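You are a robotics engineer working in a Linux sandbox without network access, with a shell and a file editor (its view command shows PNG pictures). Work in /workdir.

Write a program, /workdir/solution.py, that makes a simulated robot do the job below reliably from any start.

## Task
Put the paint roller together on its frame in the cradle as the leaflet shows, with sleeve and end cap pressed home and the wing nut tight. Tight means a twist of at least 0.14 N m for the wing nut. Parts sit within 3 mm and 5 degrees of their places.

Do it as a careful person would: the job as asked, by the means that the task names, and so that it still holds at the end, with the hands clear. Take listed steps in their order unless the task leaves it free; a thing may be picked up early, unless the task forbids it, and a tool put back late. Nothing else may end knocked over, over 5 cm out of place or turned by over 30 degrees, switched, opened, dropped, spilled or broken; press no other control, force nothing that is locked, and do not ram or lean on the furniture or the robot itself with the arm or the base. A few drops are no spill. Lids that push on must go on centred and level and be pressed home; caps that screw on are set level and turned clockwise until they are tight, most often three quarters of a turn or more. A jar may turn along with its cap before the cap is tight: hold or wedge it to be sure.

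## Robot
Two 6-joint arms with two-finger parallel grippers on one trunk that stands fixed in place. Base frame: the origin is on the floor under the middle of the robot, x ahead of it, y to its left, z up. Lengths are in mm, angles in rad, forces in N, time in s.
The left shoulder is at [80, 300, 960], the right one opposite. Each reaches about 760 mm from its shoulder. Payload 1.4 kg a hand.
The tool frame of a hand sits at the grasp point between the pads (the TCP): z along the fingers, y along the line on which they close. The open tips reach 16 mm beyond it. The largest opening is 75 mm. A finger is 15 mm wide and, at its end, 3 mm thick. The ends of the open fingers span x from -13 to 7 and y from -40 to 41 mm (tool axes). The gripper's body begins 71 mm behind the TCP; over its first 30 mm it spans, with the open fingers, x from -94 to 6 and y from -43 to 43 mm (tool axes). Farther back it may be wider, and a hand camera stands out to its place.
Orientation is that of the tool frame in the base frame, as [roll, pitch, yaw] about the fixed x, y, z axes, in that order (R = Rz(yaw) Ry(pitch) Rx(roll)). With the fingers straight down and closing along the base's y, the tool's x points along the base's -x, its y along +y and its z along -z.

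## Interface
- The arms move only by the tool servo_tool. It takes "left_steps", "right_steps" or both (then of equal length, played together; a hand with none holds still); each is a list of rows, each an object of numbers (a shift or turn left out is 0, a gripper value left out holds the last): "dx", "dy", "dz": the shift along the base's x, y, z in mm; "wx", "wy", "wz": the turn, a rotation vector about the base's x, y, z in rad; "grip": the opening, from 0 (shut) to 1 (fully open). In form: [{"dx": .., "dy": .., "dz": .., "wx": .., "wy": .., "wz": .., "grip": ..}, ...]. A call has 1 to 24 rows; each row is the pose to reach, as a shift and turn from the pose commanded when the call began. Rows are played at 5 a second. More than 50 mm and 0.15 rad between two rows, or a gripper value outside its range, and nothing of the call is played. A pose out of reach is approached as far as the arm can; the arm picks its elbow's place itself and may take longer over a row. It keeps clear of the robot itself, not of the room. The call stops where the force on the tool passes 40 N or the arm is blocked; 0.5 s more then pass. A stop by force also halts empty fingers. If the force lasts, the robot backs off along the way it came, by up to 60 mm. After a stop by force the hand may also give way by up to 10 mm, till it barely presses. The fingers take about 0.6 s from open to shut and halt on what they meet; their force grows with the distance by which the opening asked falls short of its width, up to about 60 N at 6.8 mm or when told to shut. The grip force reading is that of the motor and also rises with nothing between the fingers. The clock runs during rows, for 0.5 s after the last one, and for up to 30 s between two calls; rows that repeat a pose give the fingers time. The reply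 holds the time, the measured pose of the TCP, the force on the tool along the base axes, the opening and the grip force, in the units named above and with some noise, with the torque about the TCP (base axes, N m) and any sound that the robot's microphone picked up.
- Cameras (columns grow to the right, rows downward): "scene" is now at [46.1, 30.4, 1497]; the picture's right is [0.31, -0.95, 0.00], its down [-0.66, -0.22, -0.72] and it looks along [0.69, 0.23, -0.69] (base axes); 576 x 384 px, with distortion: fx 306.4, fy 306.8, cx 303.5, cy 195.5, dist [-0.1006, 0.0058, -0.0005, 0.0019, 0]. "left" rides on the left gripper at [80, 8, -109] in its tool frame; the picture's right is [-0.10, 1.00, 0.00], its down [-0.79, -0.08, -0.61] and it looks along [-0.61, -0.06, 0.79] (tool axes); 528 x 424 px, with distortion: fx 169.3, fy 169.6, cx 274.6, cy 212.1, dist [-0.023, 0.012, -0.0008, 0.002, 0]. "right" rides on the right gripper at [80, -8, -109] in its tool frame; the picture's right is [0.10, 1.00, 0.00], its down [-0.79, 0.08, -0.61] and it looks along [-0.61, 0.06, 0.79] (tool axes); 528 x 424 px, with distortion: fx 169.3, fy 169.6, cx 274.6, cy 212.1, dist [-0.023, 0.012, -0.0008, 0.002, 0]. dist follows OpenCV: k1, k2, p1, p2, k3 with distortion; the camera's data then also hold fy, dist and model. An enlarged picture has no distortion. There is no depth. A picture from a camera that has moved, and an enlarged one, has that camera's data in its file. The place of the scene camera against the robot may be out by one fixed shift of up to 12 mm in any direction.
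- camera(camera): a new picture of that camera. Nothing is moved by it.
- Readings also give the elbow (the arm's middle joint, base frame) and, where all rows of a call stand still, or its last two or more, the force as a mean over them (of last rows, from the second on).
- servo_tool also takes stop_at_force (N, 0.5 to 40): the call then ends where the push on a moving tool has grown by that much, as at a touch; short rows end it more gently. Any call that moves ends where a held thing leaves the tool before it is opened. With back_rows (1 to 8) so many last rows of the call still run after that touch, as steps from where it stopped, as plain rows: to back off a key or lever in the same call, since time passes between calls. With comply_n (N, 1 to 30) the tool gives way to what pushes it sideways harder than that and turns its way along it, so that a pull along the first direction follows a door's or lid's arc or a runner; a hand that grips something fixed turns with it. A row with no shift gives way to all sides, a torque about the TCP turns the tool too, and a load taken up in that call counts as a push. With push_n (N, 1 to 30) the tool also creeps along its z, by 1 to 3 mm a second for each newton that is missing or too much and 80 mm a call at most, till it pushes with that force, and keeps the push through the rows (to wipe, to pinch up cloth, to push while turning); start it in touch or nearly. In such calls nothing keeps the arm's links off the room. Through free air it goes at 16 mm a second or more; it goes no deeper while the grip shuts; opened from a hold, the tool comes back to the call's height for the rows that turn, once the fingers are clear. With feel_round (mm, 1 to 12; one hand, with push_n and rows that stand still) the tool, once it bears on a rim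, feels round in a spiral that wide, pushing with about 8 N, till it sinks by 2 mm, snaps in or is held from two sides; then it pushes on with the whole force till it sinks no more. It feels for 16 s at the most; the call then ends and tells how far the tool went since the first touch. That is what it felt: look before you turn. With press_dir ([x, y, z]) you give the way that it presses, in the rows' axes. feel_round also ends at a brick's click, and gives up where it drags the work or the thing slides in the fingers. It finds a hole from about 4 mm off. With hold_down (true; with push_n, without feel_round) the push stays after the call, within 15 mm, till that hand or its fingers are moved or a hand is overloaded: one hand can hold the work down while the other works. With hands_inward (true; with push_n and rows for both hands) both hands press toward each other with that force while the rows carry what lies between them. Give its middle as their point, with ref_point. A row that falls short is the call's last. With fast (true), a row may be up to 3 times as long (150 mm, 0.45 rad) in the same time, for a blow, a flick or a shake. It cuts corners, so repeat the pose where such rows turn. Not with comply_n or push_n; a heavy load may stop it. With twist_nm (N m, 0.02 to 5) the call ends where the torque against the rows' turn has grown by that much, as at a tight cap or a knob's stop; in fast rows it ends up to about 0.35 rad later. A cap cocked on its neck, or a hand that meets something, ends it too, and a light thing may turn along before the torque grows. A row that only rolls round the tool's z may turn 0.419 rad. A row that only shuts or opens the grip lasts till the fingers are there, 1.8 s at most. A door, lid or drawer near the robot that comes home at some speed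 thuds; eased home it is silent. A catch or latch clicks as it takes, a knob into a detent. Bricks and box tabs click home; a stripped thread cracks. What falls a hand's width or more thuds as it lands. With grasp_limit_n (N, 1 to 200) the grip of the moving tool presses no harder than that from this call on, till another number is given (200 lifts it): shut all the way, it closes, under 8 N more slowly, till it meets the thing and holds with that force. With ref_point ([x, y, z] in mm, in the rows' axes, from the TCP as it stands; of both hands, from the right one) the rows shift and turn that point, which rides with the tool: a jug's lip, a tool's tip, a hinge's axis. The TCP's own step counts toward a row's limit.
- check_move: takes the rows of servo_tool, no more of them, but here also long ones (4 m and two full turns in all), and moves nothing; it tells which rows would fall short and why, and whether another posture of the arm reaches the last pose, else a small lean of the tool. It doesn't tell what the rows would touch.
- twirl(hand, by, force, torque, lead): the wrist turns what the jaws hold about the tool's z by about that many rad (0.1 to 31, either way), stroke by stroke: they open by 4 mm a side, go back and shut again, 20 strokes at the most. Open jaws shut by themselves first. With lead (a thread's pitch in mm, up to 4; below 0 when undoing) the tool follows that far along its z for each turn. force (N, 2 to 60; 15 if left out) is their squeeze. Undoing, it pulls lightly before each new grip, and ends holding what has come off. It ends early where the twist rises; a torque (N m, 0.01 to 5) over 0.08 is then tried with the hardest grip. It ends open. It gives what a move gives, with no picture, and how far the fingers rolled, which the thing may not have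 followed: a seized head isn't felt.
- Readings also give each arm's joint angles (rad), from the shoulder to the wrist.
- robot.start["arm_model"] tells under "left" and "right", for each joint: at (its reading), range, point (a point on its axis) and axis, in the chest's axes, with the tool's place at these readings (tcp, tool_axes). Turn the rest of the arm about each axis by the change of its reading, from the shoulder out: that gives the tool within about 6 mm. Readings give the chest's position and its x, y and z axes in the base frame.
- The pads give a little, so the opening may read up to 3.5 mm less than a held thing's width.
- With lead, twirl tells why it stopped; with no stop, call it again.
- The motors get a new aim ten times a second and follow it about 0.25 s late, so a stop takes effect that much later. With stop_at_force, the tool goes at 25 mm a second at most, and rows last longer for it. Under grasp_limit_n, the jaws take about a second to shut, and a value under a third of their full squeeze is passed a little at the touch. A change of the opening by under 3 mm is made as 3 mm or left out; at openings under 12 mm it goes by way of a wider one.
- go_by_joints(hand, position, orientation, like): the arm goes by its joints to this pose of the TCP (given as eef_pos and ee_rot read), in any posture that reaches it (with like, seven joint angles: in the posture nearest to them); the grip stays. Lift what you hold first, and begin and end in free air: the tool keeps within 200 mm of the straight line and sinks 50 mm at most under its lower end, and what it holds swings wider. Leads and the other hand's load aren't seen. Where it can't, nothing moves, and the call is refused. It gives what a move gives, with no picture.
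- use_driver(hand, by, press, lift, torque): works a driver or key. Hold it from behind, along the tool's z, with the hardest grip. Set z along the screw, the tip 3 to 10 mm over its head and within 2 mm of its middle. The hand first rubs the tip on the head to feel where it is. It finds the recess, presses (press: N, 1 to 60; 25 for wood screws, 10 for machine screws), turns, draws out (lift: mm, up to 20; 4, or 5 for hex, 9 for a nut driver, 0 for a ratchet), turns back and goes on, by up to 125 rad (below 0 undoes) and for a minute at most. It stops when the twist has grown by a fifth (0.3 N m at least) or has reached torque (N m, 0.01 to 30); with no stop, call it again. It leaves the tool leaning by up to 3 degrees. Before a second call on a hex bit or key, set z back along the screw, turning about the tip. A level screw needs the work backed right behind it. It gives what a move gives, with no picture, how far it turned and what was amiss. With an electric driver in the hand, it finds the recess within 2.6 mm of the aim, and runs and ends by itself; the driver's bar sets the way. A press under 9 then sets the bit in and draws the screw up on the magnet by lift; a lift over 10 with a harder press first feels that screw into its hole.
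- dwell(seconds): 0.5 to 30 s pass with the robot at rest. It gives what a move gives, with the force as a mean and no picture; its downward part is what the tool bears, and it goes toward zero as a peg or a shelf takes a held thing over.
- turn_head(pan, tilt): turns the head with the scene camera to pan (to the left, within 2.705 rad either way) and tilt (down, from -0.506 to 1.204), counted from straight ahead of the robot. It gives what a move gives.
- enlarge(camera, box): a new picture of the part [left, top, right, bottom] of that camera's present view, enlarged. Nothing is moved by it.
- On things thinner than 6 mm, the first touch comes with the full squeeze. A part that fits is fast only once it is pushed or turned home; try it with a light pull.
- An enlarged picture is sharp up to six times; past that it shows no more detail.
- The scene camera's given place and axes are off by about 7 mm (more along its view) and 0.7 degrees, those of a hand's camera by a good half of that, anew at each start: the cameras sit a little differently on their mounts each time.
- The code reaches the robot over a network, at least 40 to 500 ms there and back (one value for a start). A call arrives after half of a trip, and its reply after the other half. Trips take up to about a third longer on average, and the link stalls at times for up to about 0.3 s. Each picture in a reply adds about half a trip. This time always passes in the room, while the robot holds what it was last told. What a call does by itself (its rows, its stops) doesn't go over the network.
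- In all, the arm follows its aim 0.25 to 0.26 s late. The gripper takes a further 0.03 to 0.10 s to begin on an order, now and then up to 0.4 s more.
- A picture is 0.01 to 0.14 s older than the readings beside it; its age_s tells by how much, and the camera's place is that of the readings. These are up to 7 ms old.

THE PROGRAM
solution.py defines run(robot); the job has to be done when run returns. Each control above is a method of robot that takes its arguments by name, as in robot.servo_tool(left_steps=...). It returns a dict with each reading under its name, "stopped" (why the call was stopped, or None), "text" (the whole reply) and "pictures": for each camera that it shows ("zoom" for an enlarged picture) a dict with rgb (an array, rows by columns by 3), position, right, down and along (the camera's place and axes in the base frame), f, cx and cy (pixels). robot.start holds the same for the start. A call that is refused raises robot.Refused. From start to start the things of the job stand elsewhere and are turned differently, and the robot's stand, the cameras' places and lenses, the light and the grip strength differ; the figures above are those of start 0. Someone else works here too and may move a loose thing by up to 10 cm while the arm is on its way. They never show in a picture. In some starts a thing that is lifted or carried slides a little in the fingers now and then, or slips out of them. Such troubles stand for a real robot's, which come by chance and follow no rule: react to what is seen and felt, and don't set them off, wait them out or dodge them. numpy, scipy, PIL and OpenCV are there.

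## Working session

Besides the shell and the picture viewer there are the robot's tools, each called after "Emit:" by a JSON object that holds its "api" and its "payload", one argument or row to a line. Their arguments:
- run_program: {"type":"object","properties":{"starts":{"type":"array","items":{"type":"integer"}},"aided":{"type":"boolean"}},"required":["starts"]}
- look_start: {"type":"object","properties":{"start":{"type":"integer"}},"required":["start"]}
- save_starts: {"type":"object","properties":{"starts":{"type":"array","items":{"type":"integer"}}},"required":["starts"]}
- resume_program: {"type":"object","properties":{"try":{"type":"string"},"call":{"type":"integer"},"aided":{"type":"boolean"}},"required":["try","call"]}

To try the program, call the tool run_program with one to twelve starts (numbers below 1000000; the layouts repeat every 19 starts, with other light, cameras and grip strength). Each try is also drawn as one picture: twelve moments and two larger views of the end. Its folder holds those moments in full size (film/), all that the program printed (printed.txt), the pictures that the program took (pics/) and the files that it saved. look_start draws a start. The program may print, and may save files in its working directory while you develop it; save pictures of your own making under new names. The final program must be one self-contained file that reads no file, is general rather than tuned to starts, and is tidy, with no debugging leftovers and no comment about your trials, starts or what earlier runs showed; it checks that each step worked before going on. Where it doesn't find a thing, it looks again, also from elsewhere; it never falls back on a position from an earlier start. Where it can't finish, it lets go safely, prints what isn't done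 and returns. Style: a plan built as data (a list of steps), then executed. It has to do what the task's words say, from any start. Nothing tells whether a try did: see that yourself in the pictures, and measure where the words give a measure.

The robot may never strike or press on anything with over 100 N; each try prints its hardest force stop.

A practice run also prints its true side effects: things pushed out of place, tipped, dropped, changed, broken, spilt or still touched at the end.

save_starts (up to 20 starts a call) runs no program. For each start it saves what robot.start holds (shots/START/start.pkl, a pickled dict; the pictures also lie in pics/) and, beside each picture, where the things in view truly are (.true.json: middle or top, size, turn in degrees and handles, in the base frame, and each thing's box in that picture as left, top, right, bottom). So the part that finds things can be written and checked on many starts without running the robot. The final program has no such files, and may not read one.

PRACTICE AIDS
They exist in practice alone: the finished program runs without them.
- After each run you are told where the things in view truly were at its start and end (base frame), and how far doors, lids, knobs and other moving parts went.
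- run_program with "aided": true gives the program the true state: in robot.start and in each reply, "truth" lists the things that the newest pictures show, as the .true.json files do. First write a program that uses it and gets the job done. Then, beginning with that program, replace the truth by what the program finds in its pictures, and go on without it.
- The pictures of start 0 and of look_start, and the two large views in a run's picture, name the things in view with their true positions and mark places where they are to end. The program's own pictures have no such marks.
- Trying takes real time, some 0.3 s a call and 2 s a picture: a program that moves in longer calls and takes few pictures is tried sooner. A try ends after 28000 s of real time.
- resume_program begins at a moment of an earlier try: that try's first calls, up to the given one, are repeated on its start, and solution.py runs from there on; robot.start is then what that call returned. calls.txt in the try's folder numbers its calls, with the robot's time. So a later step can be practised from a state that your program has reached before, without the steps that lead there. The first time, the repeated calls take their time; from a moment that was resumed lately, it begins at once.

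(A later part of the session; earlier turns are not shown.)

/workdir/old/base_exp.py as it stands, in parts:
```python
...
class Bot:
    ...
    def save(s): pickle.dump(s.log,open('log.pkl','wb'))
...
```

Emit:
{"api": "run_program", "payload": {
  "starts": [0,1,3,4,5,6,7,8,10,12,13,14],
  "aided": true
}}

```text
start 0: the program ran to its end; ended at 48 s after 30 calls; force stops 0; side effects: none; picture: runs/010_start0/film.png
truly, at the start (base frame, mm): roller hub middle [463.0, -45.0, 752.0], turned -159.0 degrees; spacer tube middle [452.0, 207.0, 776.0], turned 96.0 degrees; brass bush middle [500.0, -109.0, 744.0], turned 44.0 degrees; roller sleeve middle [603.0, 357.0, 768.0], turned 129.0 degrees; roller end cap middle [505.0, 101.0, 753.0], turned -31.0 degrees; wing nut middle [597.0, -27.0, 749.0], turned 149.0 degrees; paint stirring stick middle [548.0, -590.0, 912.0], turned -93.0 degrees; roller frame middle [660.0, -7.0, 846.0], turned -90.0 degrees
truly, at the end (base frame, mm): roller hub middle [463.0, -45.0, 752.0], turned -159.0 degrees; spacer tube middle [452.0, 207.0, 776.0], turned 96.0 degrees; brass bush middle [500.0, -109.0, 744.0], turned 44.0 degrees; roller sleeve middle [603.0, 357.0, 768.0], turned 129.0 degrees; roller end cap middle [505.0, 101.0, 753.0], turned -31.0 degrees; wing nut middle [597.0, -27.0, 749.0], turned 149.0 degrees; paint stirring stick middle [548.0, -590.0, 912.0], turned -93.0 degrees
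calls 30 clock 48.1

start 1: the program ran to its end; ended at 34 s after 30 calls; force stops 0; side effects: none; picture: runs/010_start1/film.png
truly, at the start (base frame, mm): roller hub middle [501.0, 89.0, 752.0], turned 46.0 degrees; spacer tube middle [515.0, 360.0, 776.0], turned 132.0 degrees; brass bush middle [498.0, -17.0, 744.0], turned 103.0 degrees; roller sleeve middle [475.0, 237.0, 768.0], turned 65.0 degrees; roller end cap middle [539.0, -135.0, 753.0], turned -18.0 degrees; wing nut middle [384.0, -145.0, 749.0], turned 72.0 degrees; paint stirring stick middle [498.0, -590.0, 912.0], turned -93.0 degrees; roller frame middle [610.0, -7.0, 846.0], turned -90.0 degrees; paint roller leaflet middle [779.0, 137.0, 873.0], turned -92.0 degrees
truly, at the end (base frame, mm): roller hub middle [501.0, 89.0, 752.0], turned 46.0 degrees; spacer tube middle [515.0, 360.0, 776.0], turned 132.0 degrees; brass bush middle [498.0, -17.0, 744.0], turned 103.0 degrees; roller sleeve middle [475.0, 237.0, 768.0], turned 65.0 degrees; roller end cap middle [539.0, -135.0, 753.0], turned -18.0 degrees; wing nut middle [384.0, -145.0, 749.0], turned 72.0 degrees; paint stirring stick middle [498.0, -590.0, 912.0], turned -93.0 degrees
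calls 30 clock 34.1

start 3: the program ran to its end; ended at 38 s after 30 calls; force stops 0; side effects: none; picture: runs/010_start3/film.png
truly, at the start (base frame, mm): roller hub middle [508.0, 154.0, 752.0], turned -104.0 degrees; spacer tube middle [478.0, 230.0, 776.0], turned -55.0 degrees; brass bush middle [495.0, -22.0, 744.0], turned 39.0 degrees; roller sleeve middle [620.0, 377.0, 768.0], turned 106.0 degrees; roller end cap middle [553.0, 252.0, 753.0], turned -20.0 degrees; wing nut middle [453.0, 65.0, 749.0], turned -125.0 degrees; paint stirring stick middle [498.0, -590.0, 912.0], turned -93.0 degrees; roller frame middle [610.0, -7.0, 846.0], turned -90.0 degrees; paint roller leaflet middle [795.0, 90.0, 873.0], turned -93.0 degrees
truly, at the end (base frame, mm): roller hub middle [508.0, 154.0, 752.0], turned -104.0 degrees; spacer tube middle [478.0, 230.0, 776.0], turned -55.0 degrees; brass bush middle [495.0, -22.0, 744.0], turned 39.0 degrees; roller sleeve middle [620.0, 377.0, 768.0], turned 106.0 degrees; roller end cap middle [553.0, 252.0, 753.0], turned -20.0 degrees; wing nut middle [453.0, 65.0, 749.0], turned -125.0 degrees; paint stirring stick middle [498.0, -590.0, 912.0], turned -93.0 degrees
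calls 30 clock 37.5

start 4: the program ran to its end; ended at 41 s after 30 calls; force stops 0; side effects: none; picture: runs/010_start4/film.png
truly, at the start (base frame, mm): roller hub middle [407.0, 146.0, 752.0], turned 66.0 degrees; spacer tube middle [540.0, 285.0, 776.0], turned -116.0 degrees; brass bush middle [415.0, -44.0, 744.0], turned -29.0 degrees; roller sleeve middle [401.0, 276.0, 768.0], turned -174.0 degrees; roller end cap middle [388.0, -121.0, 753.0], turned 49.0 degrees; wing nut middle [460.0, -130.0, 749.0], turned -175.0 degrees; roller frame middle [560.0, 43.0, 846.0], turned -90.0 degrees; paint stirring stick middle [448.0, -540.0, 912.0], turned -93.0 degrees; desk fan speed dial middle [687.0, -442.0, 957.0], turned to 0.0 degrees (shut 0.0, open 120.0); top left paint counter drawer middle [576.0, -560.0, 779.0], slid to 0.0 (shut 0.0, open 475.0); desk fan middle [753.0, -418.0, 1109.0], turned -70.0 degrees; paint roller leaflet middle [772.0, 64.0, 873.0], turned -89.0 degrees
truly, at the end (base frame, mm): roller hub middle [407.0, 146.0, 752.0], turned 66.0 degrees; spacer tube middle [540.0, 285.0, 776.0], turned -116.0 degrees; brass bush middle [415.0, -44.0, 744.0], turned -29.0 degrees; roller sleeve middle [401.0, 276.0, 768.0], turned -174.0 degrees; roller end cap middle [388.0, -121.0, 753.0], turned 49.0 degrees; wing nut middle [460.0, -130.0, 749.0], turned -175.0 degrees; paint stirring stick middle [448.0, -540.0, 912.0], turned -93.0 degrees
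truly, parts that move: desk fan speed dial turns from 0 (shut) to 120 (open) degrees: 0 at the start, 0 to 0 on the way, 0 at the end; top left paint counter drawer slides from 0 (shut) to 475 (open) mm: 0 at the start, 0 to 0 on the way, 0 at the end
calls 30 clock 41.3

start 5: the program ran to its end; ended at 46 s after 30 calls; force stops 0; side effects: none; picture: runs/010_start5/film.png
truly, at the start (base frame, mm): roller hub middle [542.0, 243.0, 752.0], turned -74.0 degrees; spacer tube middle [555.0, 123.0, 776.0], turned -132.0 degrees; brass bush middle [493.0, -376.0, 744.0], turned 124.0 degrees; roller sleeve middle [690.0, -32.0, 768.0], turned 166.0 degrees; roller end cap middle [478.0, -168.0, 753.0], turned -143.0 degrees; wing nut middle [508.0, -291.0, 749.0], turned 107.0 degrees; roller frame middle [610.0, -157.0, 846.0], turned -90.0 degrees
truly, at the end (base frame, mm): roller hub middle [542.0, 243.0, 752.0], turned -74.0 degrees; spacer tube middle [555.0, 123.0, 776.0], turned -132.0 degrees; brass bush middle [493.0, -376.0, 744.0], turned 124.0 degrees; roller sleeve middle [690.0, -32.0, 768.0], turned 166.0 degrees; roller end cap middle [478.0, -168.0, 753.0], turned -143.0 degrees; wing nut middle [508.0, -291.0, 749.0], turned 107.0 degrees; roller frame middle [610.0, -157.0, 846.0], turned -90.0 degrees
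calls 30 clock 45.6

start 6: the program ran to its end; ended at 42 s after 30 calls; force stops 0; side effects: none; picture: runs/010_start6/film.png
truly, at the start (base frame, mm): roller hub middle [554.0, 176.0, 752.0], turned 119.0 degrees; spacer tube middle [442.0, 204.0, 776.0], turned -82.0 degrees; brass bush middle [414.0, -190.0, 744.0], turned -79.0 degrees; roller sleeve middle [458.0, 338.0, 768.0], turned -130.0 degrees; roller end cap middle [468.0, -127.0, 753.0], turned -61.0 degrees; wing nut middle [461.0, 150.0, 749.0], turned -88.0 degrees; roller frame middle [560.0, -57.0, 846.0], turned -90.0 degrees; desk fan speed dial middle [687.0, -542.0, 957.0], turned to 0.0 degrees (shut 0.0, open 120.0); top left paint counter drawer middle [576.0, -660.0, 779.0], slid to 0.0 (shut 0.0, open 475.0); paint roller leaflet middle [756.0, 76.0, 873.0], turned -97.0 degrees; desk fan middle [753.0, -518.0, 1109.0], turned -70.0 degrees
truly, at the end (base frame, mm): roller hub middle [554.0, 176.0, 752.0], turned 119.0 degrees; spacer tube middle [442.0, 204.0, 776.0], turned -82.0 degrees; brass bush middle [414.0, -190.0, 744.0], turned -79.0 degrees; roller sleeve middle [458.0, 338.0, 768.0], turned -130.0 degrees; roller end cap middle [468.0, -127.0, 753.0], turned -61.0 degrees; wing nut middle [461.0, 150.0, 749.0], turned -88.0 degrees; paint stirring stick middle [448.0, -640.0, 912.0], turned -93.0 degrees
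truly, parts that move: desk fan speed dial turns from 0 (shut) to 120 (open) degrees: 0 at the start, 0 to 0 on the way, 0 at the end; top left paint counter drawer slides from 0 (shut) to 475 (open) mm: 0 at the start, 0 to 0 on the way, 0 at the end
calls 30 clock 41.4

start 7: the program ran to its end; ended at 42 s after 30 calls; force stops 0; side effects: none; picture: runs/010_start7/film.png
truly, at the start (base frame, mm): roller hub middle [682.0, 114.0, 752.0], turned -96.0 degrees; spacer tube middle [556.0, 353.0, 776.0], turned 25.0 degrees; brass bush middle [538.0, 119.0, 744.0], turned -49.0 degrees; roller sleeve middle [559.0, 208.0, 768.0], turned 6.0 degrees; roller end cap middle [470.0, -165.0, 753.0], turned -28.0 degrees; wing nut middle [482.0, -9.0, 749.0], turned 116.0 degrees; roller frame middle [610.0, -57.0, 846.0], turned -90.0 degrees; paint stirring stick middle [498.0, -640.0, 912.0], turned -93.0 degrees; desk fan speed dial middle [737.0, -542.0, 957.0], turned to 0.0 degrees (shut 0.0, open 120.0); top left paint counter drawer middle [626.0, -660.0, 779.0], slid to 0.0 (shut 0.0, open 475.0)
truly, at the end (base frame, mm): roller hub middle [682.0, 114.0, 752.0], turned -96.0 degrees; spacer tube middle [556.0, 353.0, 776.0], turned 25.0 degrees; brass bush middle [538.0, 119.0, 744.0], turned -49.0 degrees; roller sleeve middle [559.0, 208.0, 768.0], turned 6.0 degrees; roller end cap middle [470.0, -165.0, 753.0], turned -28.0 degrees; wing nut middle [482.0, -9.0, 749.0], turned 116.0 degrees; paint stirring stick middle [498.0, -640.0, 912.0], turned -93.0 degrees
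truly, parts that move: desk fan speed dial turns from 0 (shut) to 120 (open) degrees: 0 at the start, 0 to 0 on the way, 0 at the end; top left paint counter drawer slides from 0 (shut) to 475 (open) mm: 0 at the start, 0 to 0 on the way, 0 at the end
calls 30 clock 42.3

start 8: the program ran to its end; ended at 32 s after 30 calls; force stops 0; side effects: none; picture: runs/010_start8/film.png
truly, at the start (base frame, mm): roller hub middle [463.0, -86.0, 752.0], turned -180.0 degrees; spacer tube middle [491.0, 81.0, 776.0], turned 86.0 degrees; brass bush middle [384.0, -93.0, 744.0], turned -90.0 degrees; roller sleeve middle [534.0, 196.0, 768.0], turned 146.0 degrees; roller end cap middle [586.0, 91.0, 753.0], turned 119.0 degrees; wing nut middle [393.0, -30.0, 749.0], turned -129.0 degrees; roller frame middle [560.0, -107.0, 846.0], turned -90.0 degrees; desk fan speed dial middle [687.0, -592.0, 957.0], turned to 0.0 degrees (shut 0.0, open 120.0)
truly, at the end (base frame, mm): roller hub middle [463.0, -86.0, 752.0], turned -180.0 degrees; spacer tube middle [491.0, 81.0, 776.0], turned 86.0 degrees; brass bush middle [384.0, -93.0, 744.0], turned -90.0 degrees; roller sleeve middle [534.0, 196.0, 768.0], turned 146.0 degrees; roller end cap middle [586.0, 91.0, 753.0], turned 119.0 degrees; wing nut middle [393.0, -30.0, 749.0], turned -129.0 degrees; paint stirring stick middle [448.0, -690.0, 912.0], turned -93.0 degrees; roller frame middle [560.0, -107.0, 846.0], turned -90.0 degrees
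truly, parts that move: desk fan speed dial turns from 0 (shut) to 120 (open) degrees: 0 at the start, 0 to 0 on the way, 0 at the end
calls 30 clock 32.4

start 10: the program ran to its end; ended at 48 s after 31 calls; force stops 0; side effects: none; picture: runs/010_start10/film.png
truly, at the start (base frame, mm): roller hub middle [558.0, 362.0, 752.0], turned -166.0 degrees; spacer tube middle [572.0, 230.0, 776.0], turned 134.0 degrees; brass bush middle [513.0, 166.0, 744.0], turned -178.0 degrees; roller sleeve middle [637.0, 324.0, 768.0], turned 8.0 degrees; roller end cap middle [493.0, -58.0, 753.0], turned 105.0 degrees; wing nut middle [374.0, 131.0, 749.0], turned -86.0 degrees; paint stirring stick middle [498.0, -540.0, 912.0], turned -93.0 degrees; roller frame middle [610.0, 43.0, 846.0], turned -90.0 degrees; top left paint counter drawer middle [626.0, -560.0, 779.0], slid to 0.0 (shut 0.0, open 475.0)
truly, at the end (base frame, mm): roller hub middle [558.0, 362.0, 752.0], turned -166.0 degrees; spacer tube middle [572.0, 230.0, 776.0], turned 134.0 degrees; brass bush middle [513.0, 166.0, 744.0], turned -178.0 degrees; roller sleeve middle [637.0, 324.0, 768.0], turned 8.0 degrees; roller end cap middle [493.0, -58.0, 753.0], turned 105.0 degrees; wing nut middle [374.0, 131.0, 749.0], turned -86.0 degrees; paint stirring stick middle [498.0, -540.0, 912.0], turned -93.0 degrees
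truly, parts that move: top left paint counter drawer slides from 0 (shut) to 475 (open) mm: 0 at the start, 0 to 0 on the way, 0 at the end
calls 31 clock 48.1

start 12: the program ran to its end; ended at 39 s after 30 calls; force stops 0; side effects: none; picture: runs/010_start12/film.png
truly, at the start (base frame, mm): roller hub middle [543.0, 191.0, 752.0], turned 159.0 degrees; spacer tube middle [405.0, -122.0, 776.0], turned -15.0 degrees; brass bush middle [584.0, 55.0, 744.0], turned -179.0 degrees; roller sleeve middle [347.0, 230.0, 768.0], turned 1.0 degrees; roller end cap middle [379.0, 57.0, 753.0], turned -82.0 degrees; wing nut middle [358.0, 136.0, 749.0], turned 97.0 degrees; roller frame middle [510.0, -7.0, 846.0], turned -90.0 degrees; paint stirring stick middle [398.0, -590.0, 912.0], turned -93.0 degrees; paint roller leaflet middle [737.0, 64.0, 873.0], turned -83.0 degrees; desk fan speed dial middle [637.0, -492.0, 957.0], turned to 0.0 degrees (shut 0.0, open 120.0); top left paint counter drawer middle [526.0, -610.0, 779.0], slid to 0.0 (shut 0.0, open 475.0)
truly, at the end (base frame, mm): roller hub middle [543.0, 191.0, 752.0], turned 159.0 degrees; spacer tube middle [405.0, -122.0, 776.0], turned -15.0 degrees; brass bush middle [584.0, 55.0, 744.0], turned -179.0 degrees; roller sleeve middle [347.0, 230.0, 768.0], turned 1.0 degrees; roller end cap middle [379.0, 57.0, 753.0], turned -82.0 degrees; wing nut middle [358.0, 136.0, 749.0], turned 97.0 degrees; paint stirring stick middle [398.0, -590.0, 912.0], turned -93.0 degrees; desk fan speed dial middle [637.0, -492.0, 957.0], turned to 0.0 degrees (shut 0.0, open 120.0); roller frame middle [510.0, -7.0, 846.0], turned -90.0 degrees; top left paint counter drawer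 middle [526.0, -610.0, 779.0], slid to 0.0 (shut 0.0, open 475.0)
truly, parts that move: desk fan speed dial turns from 0 (shut) to 120 (open) degrees: 0 at the start, 0 to 0 on the way, 0 at the end; top left paint counter drawer slides from 0 (shut) to 475 (open) mm: 0 at the start, 0 to 0 on the way, 0 at the end
calls 30 clock 39.0

start 13: the program ran to its end; ended at 33 s after 30 calls; force stops 0; side effects: none; picture: runs/010_start13/film.png
truly, at the start (base frame, mm): roller hub middle [324.0, -154.0, 752.0], turned 106.0 degrees; spacer tube middle [589.0, 93.0, 776.0], turned -59.0 degrees; brass bush middle [413.0, -57.0, 744.0], turned 25.0 degrees; roller sleeve middle [461.0, 225.0, 768.0], turned -79.0 degrees; roller end cap middle [343.0, -35.0, 753.0], turned 61.0 degrees; wing nut middle [464.0, -387.0, 749.0], turned 142.0 degrees; roller frame middle [510.0, -157.0, 846.0], turned -90.0 degrees; desk fan speed dial middle [637.0, -642.0, 957.0], turned to 0.0 degrees (shut 0.0, open 120.0); paint stirring stick middle [398.0, -740.0, 912.0], turned -93.0 degrees
truly, at the end (base frame, mm): roller hub middle [324.0, -154.0, 752.0], turned 106.0 degrees; spacer tube middle [589.0, 93.0, 776.0], turned -59.0 degrees; brass bush middle [413.0, -57.0, 744.0], turned 25.0 degrees; roller sleeve middle [461.0, 225.0, 768.0], turned -79.0 degrees; roller end cap middle [343.0, -35.0, 753.0], turned 61.0 degrees; wing nut middle [464.0, -387.0, 749.0], turned 142.0 degrees; roller frame middle [510.0, -157.0, 846.0], turned -90.0 degrees; paint stirring stick middle [398.0, -740.0, 912.0], turned -93.0 degrees
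truly, parts that move: desk fan speed dial turns from 0 (shut) to 120 (open) degrees: 0 at the start, 0 to 0 on the way, 0 at the end
calls 30 clock 32.7

start 14: the program ran to its end; ended at 45 s after 30 calls; force stops 0; side effects: none; picture: runs/010_start14/film.png
truly, at the start (base frame, mm): roller hub middle [389.0, 49.0, 752.0], turned 48.0 degrees; spacer tube middle [642.0, -48.0, 776.0], turned -101.0 degrees; brass bush middle [438.0, -251.0, 744.0], turned -134.0 degrees; roller sleeve middle [611.0, 156.0, 768.0], turned 36.0 degrees; roller end cap middle [494.0, 254.0, 753.0], turned -12.0 degrees; wing nut middle [508.0, 24.0, 749.0], turned 96.0 degrees; roller frame middle [560.0, -57.0, 846.0], turned -90.0 degrees; desk fan speed dial middle [687.0, -542.0, 957.0], turned to 0.0 degrees (shut 0.0, open 120.0); top left paint counter drawer middle [576.0, -660.0, 779.0], slid to 0.0 (shut 0.0, open 475.0); desk fan middle [753.0, -518.0, 1109.0], turned -70.0 degrees
truly, at the end (base frame, mm): roller hub middle [389.0, 49.0, 752.0], turned 48.0 degrees; spacer tube middle [642.0, -48.0, 776.0], turned -101.0 degrees; brass bush middle [438.0, -251.0, 744.0], turned -134.0 degrees; roller sleeve middle [611.0, 156.0, 768.0], turned 36.0 degrees; roller end cap middle [494.0, 254.0, 753.0], turned -12.0 degrees; wing nut middle [508.0, 24.0, 749.0], turned 96.0 degrees; paint stirring stick middle [448.0, -640.0, 912.0], turned -93.0 degrees; roller frame middle [560.0, -57.0, 846.0], turned -90.0 degrees
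truly, parts that move: desk fan speed dial turns from 0 (shut) to 120 (open) degrees: 0 at the start, 0 to 0 on the way, 0 at the end; top left paint counter drawer slides from 0 (shut) to 475 (open) mm: 0 at the start, 0 to 0 on the way, 0 at the end
calls 30 clock 45.2
```

```bash
cd /workdir; cat > show.py <<'EOF'
import sys,pickle,re,glob
from PIL import Image, ImageDraw
def sheet(ims,out,cols=3,scale=1.0):
    w=int(max(i.width for _,i in ims)*scale);h=int(max(i.height for _,i in ims)*scale)
    W=Image.new('RGB',(w*cols,h*((len(ims)+cols-1)//cols)))
    for k,(t,im) in enumerate(ims):
        if scale!=1: im=im.resize((int(im.width*scale),int(im.height*scale)),Image.LANCZOS)
        ImageDraw.Draw(im).text((3,3),t,fill=(255,0,255))
        W.paste(im,((k%cols)*w,(k//cols)*h))
    W.save(out)
def load(r):
    L=pickle.load(open(r+'/log.pkl','rb')); return L['log'] if isinstance(L,dict) else L
if __name__=='__main__':
    ims=[(f"{r.split('start')[-1]}: {e['n']} {e['tag']}",Image.fromarray(list(e['pictures'].values())[0]['rgb'])) for r in sorted(glob.glob(sys.argv[1])) for e in load(r) if e['pictures'] and re.fullmatch(sys.argv[2],e['tag'])]
    a=sys.argv[6] if len(sys.argv)>6 else ':'
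    ims=eval('ims[%s]'%a)
    sheet(ims,sys.argv[3],int(sys.argv[4]),float(sys.argv[5]))
EOF
python3 show.py 'runs/010_*' 'table' v/m1.png 3 1
```

```text
(no output)
```

View /workdir/v/m1.png

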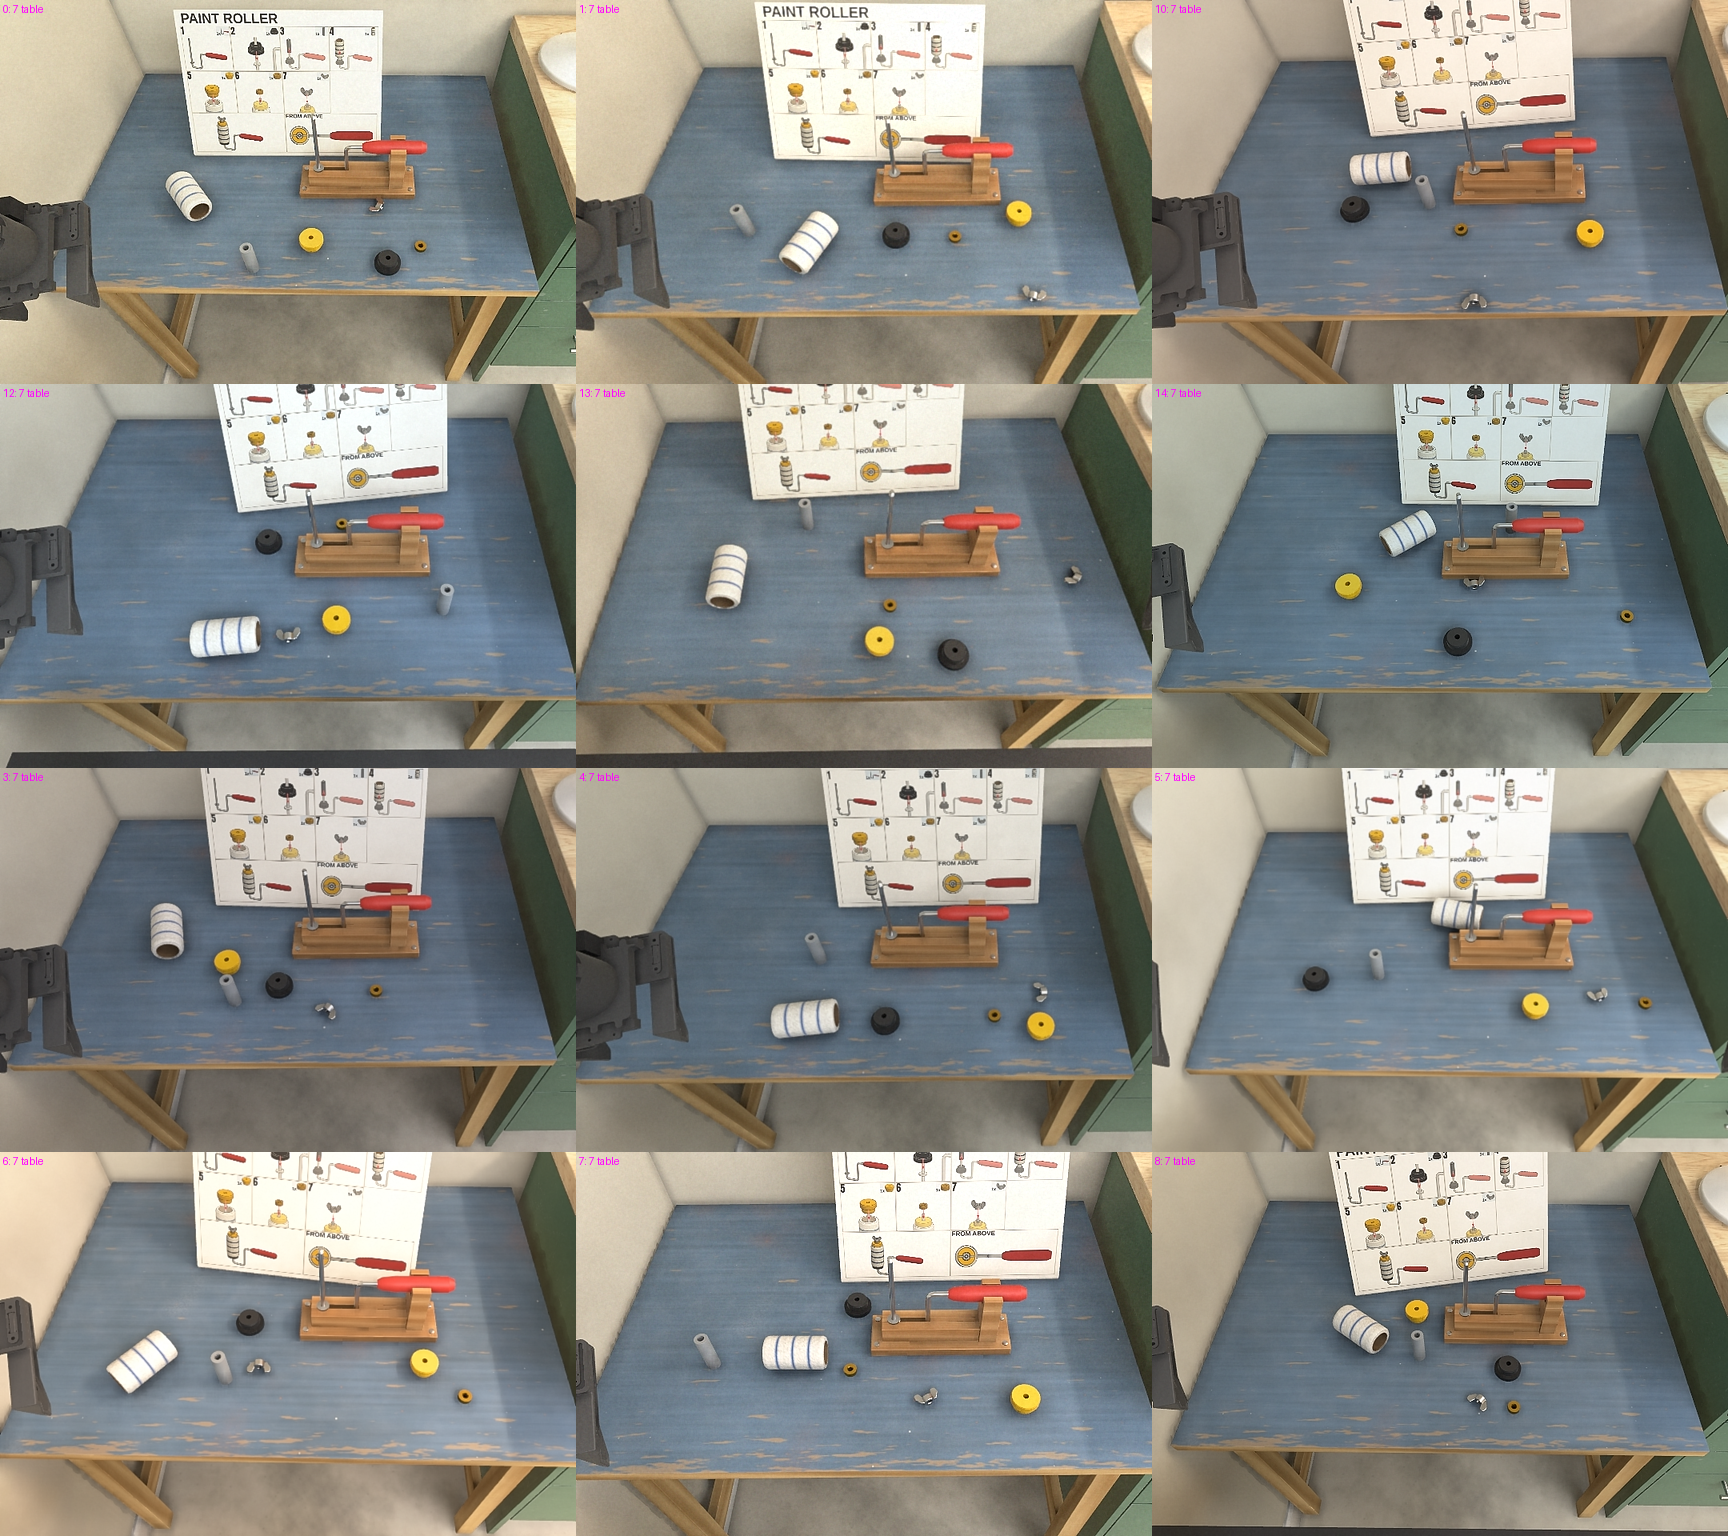

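```bash
cd /workdir; python3 - <<'EOF'
from show import *
ims=[]
for tag in ('wing nut','spacer tube','brass bush','roller hub'):
  for r in sorted(glob.glob('runs/010_*')):
    for e in load(r):
        if e['tag']==tag and e['pictures']: ims.append((r[15:],Image.fromarray(e['pictures']['zoom']['rgb']).crop((288-80,192-80,288+80,192+80))))
sheet(ims,'v/m1.png',12,1)
EOF
python3 show.py 'runs/010_start[0-5]' '(axle|own).*' v/m2.png 8 0.45
```

```text
(no output)
```

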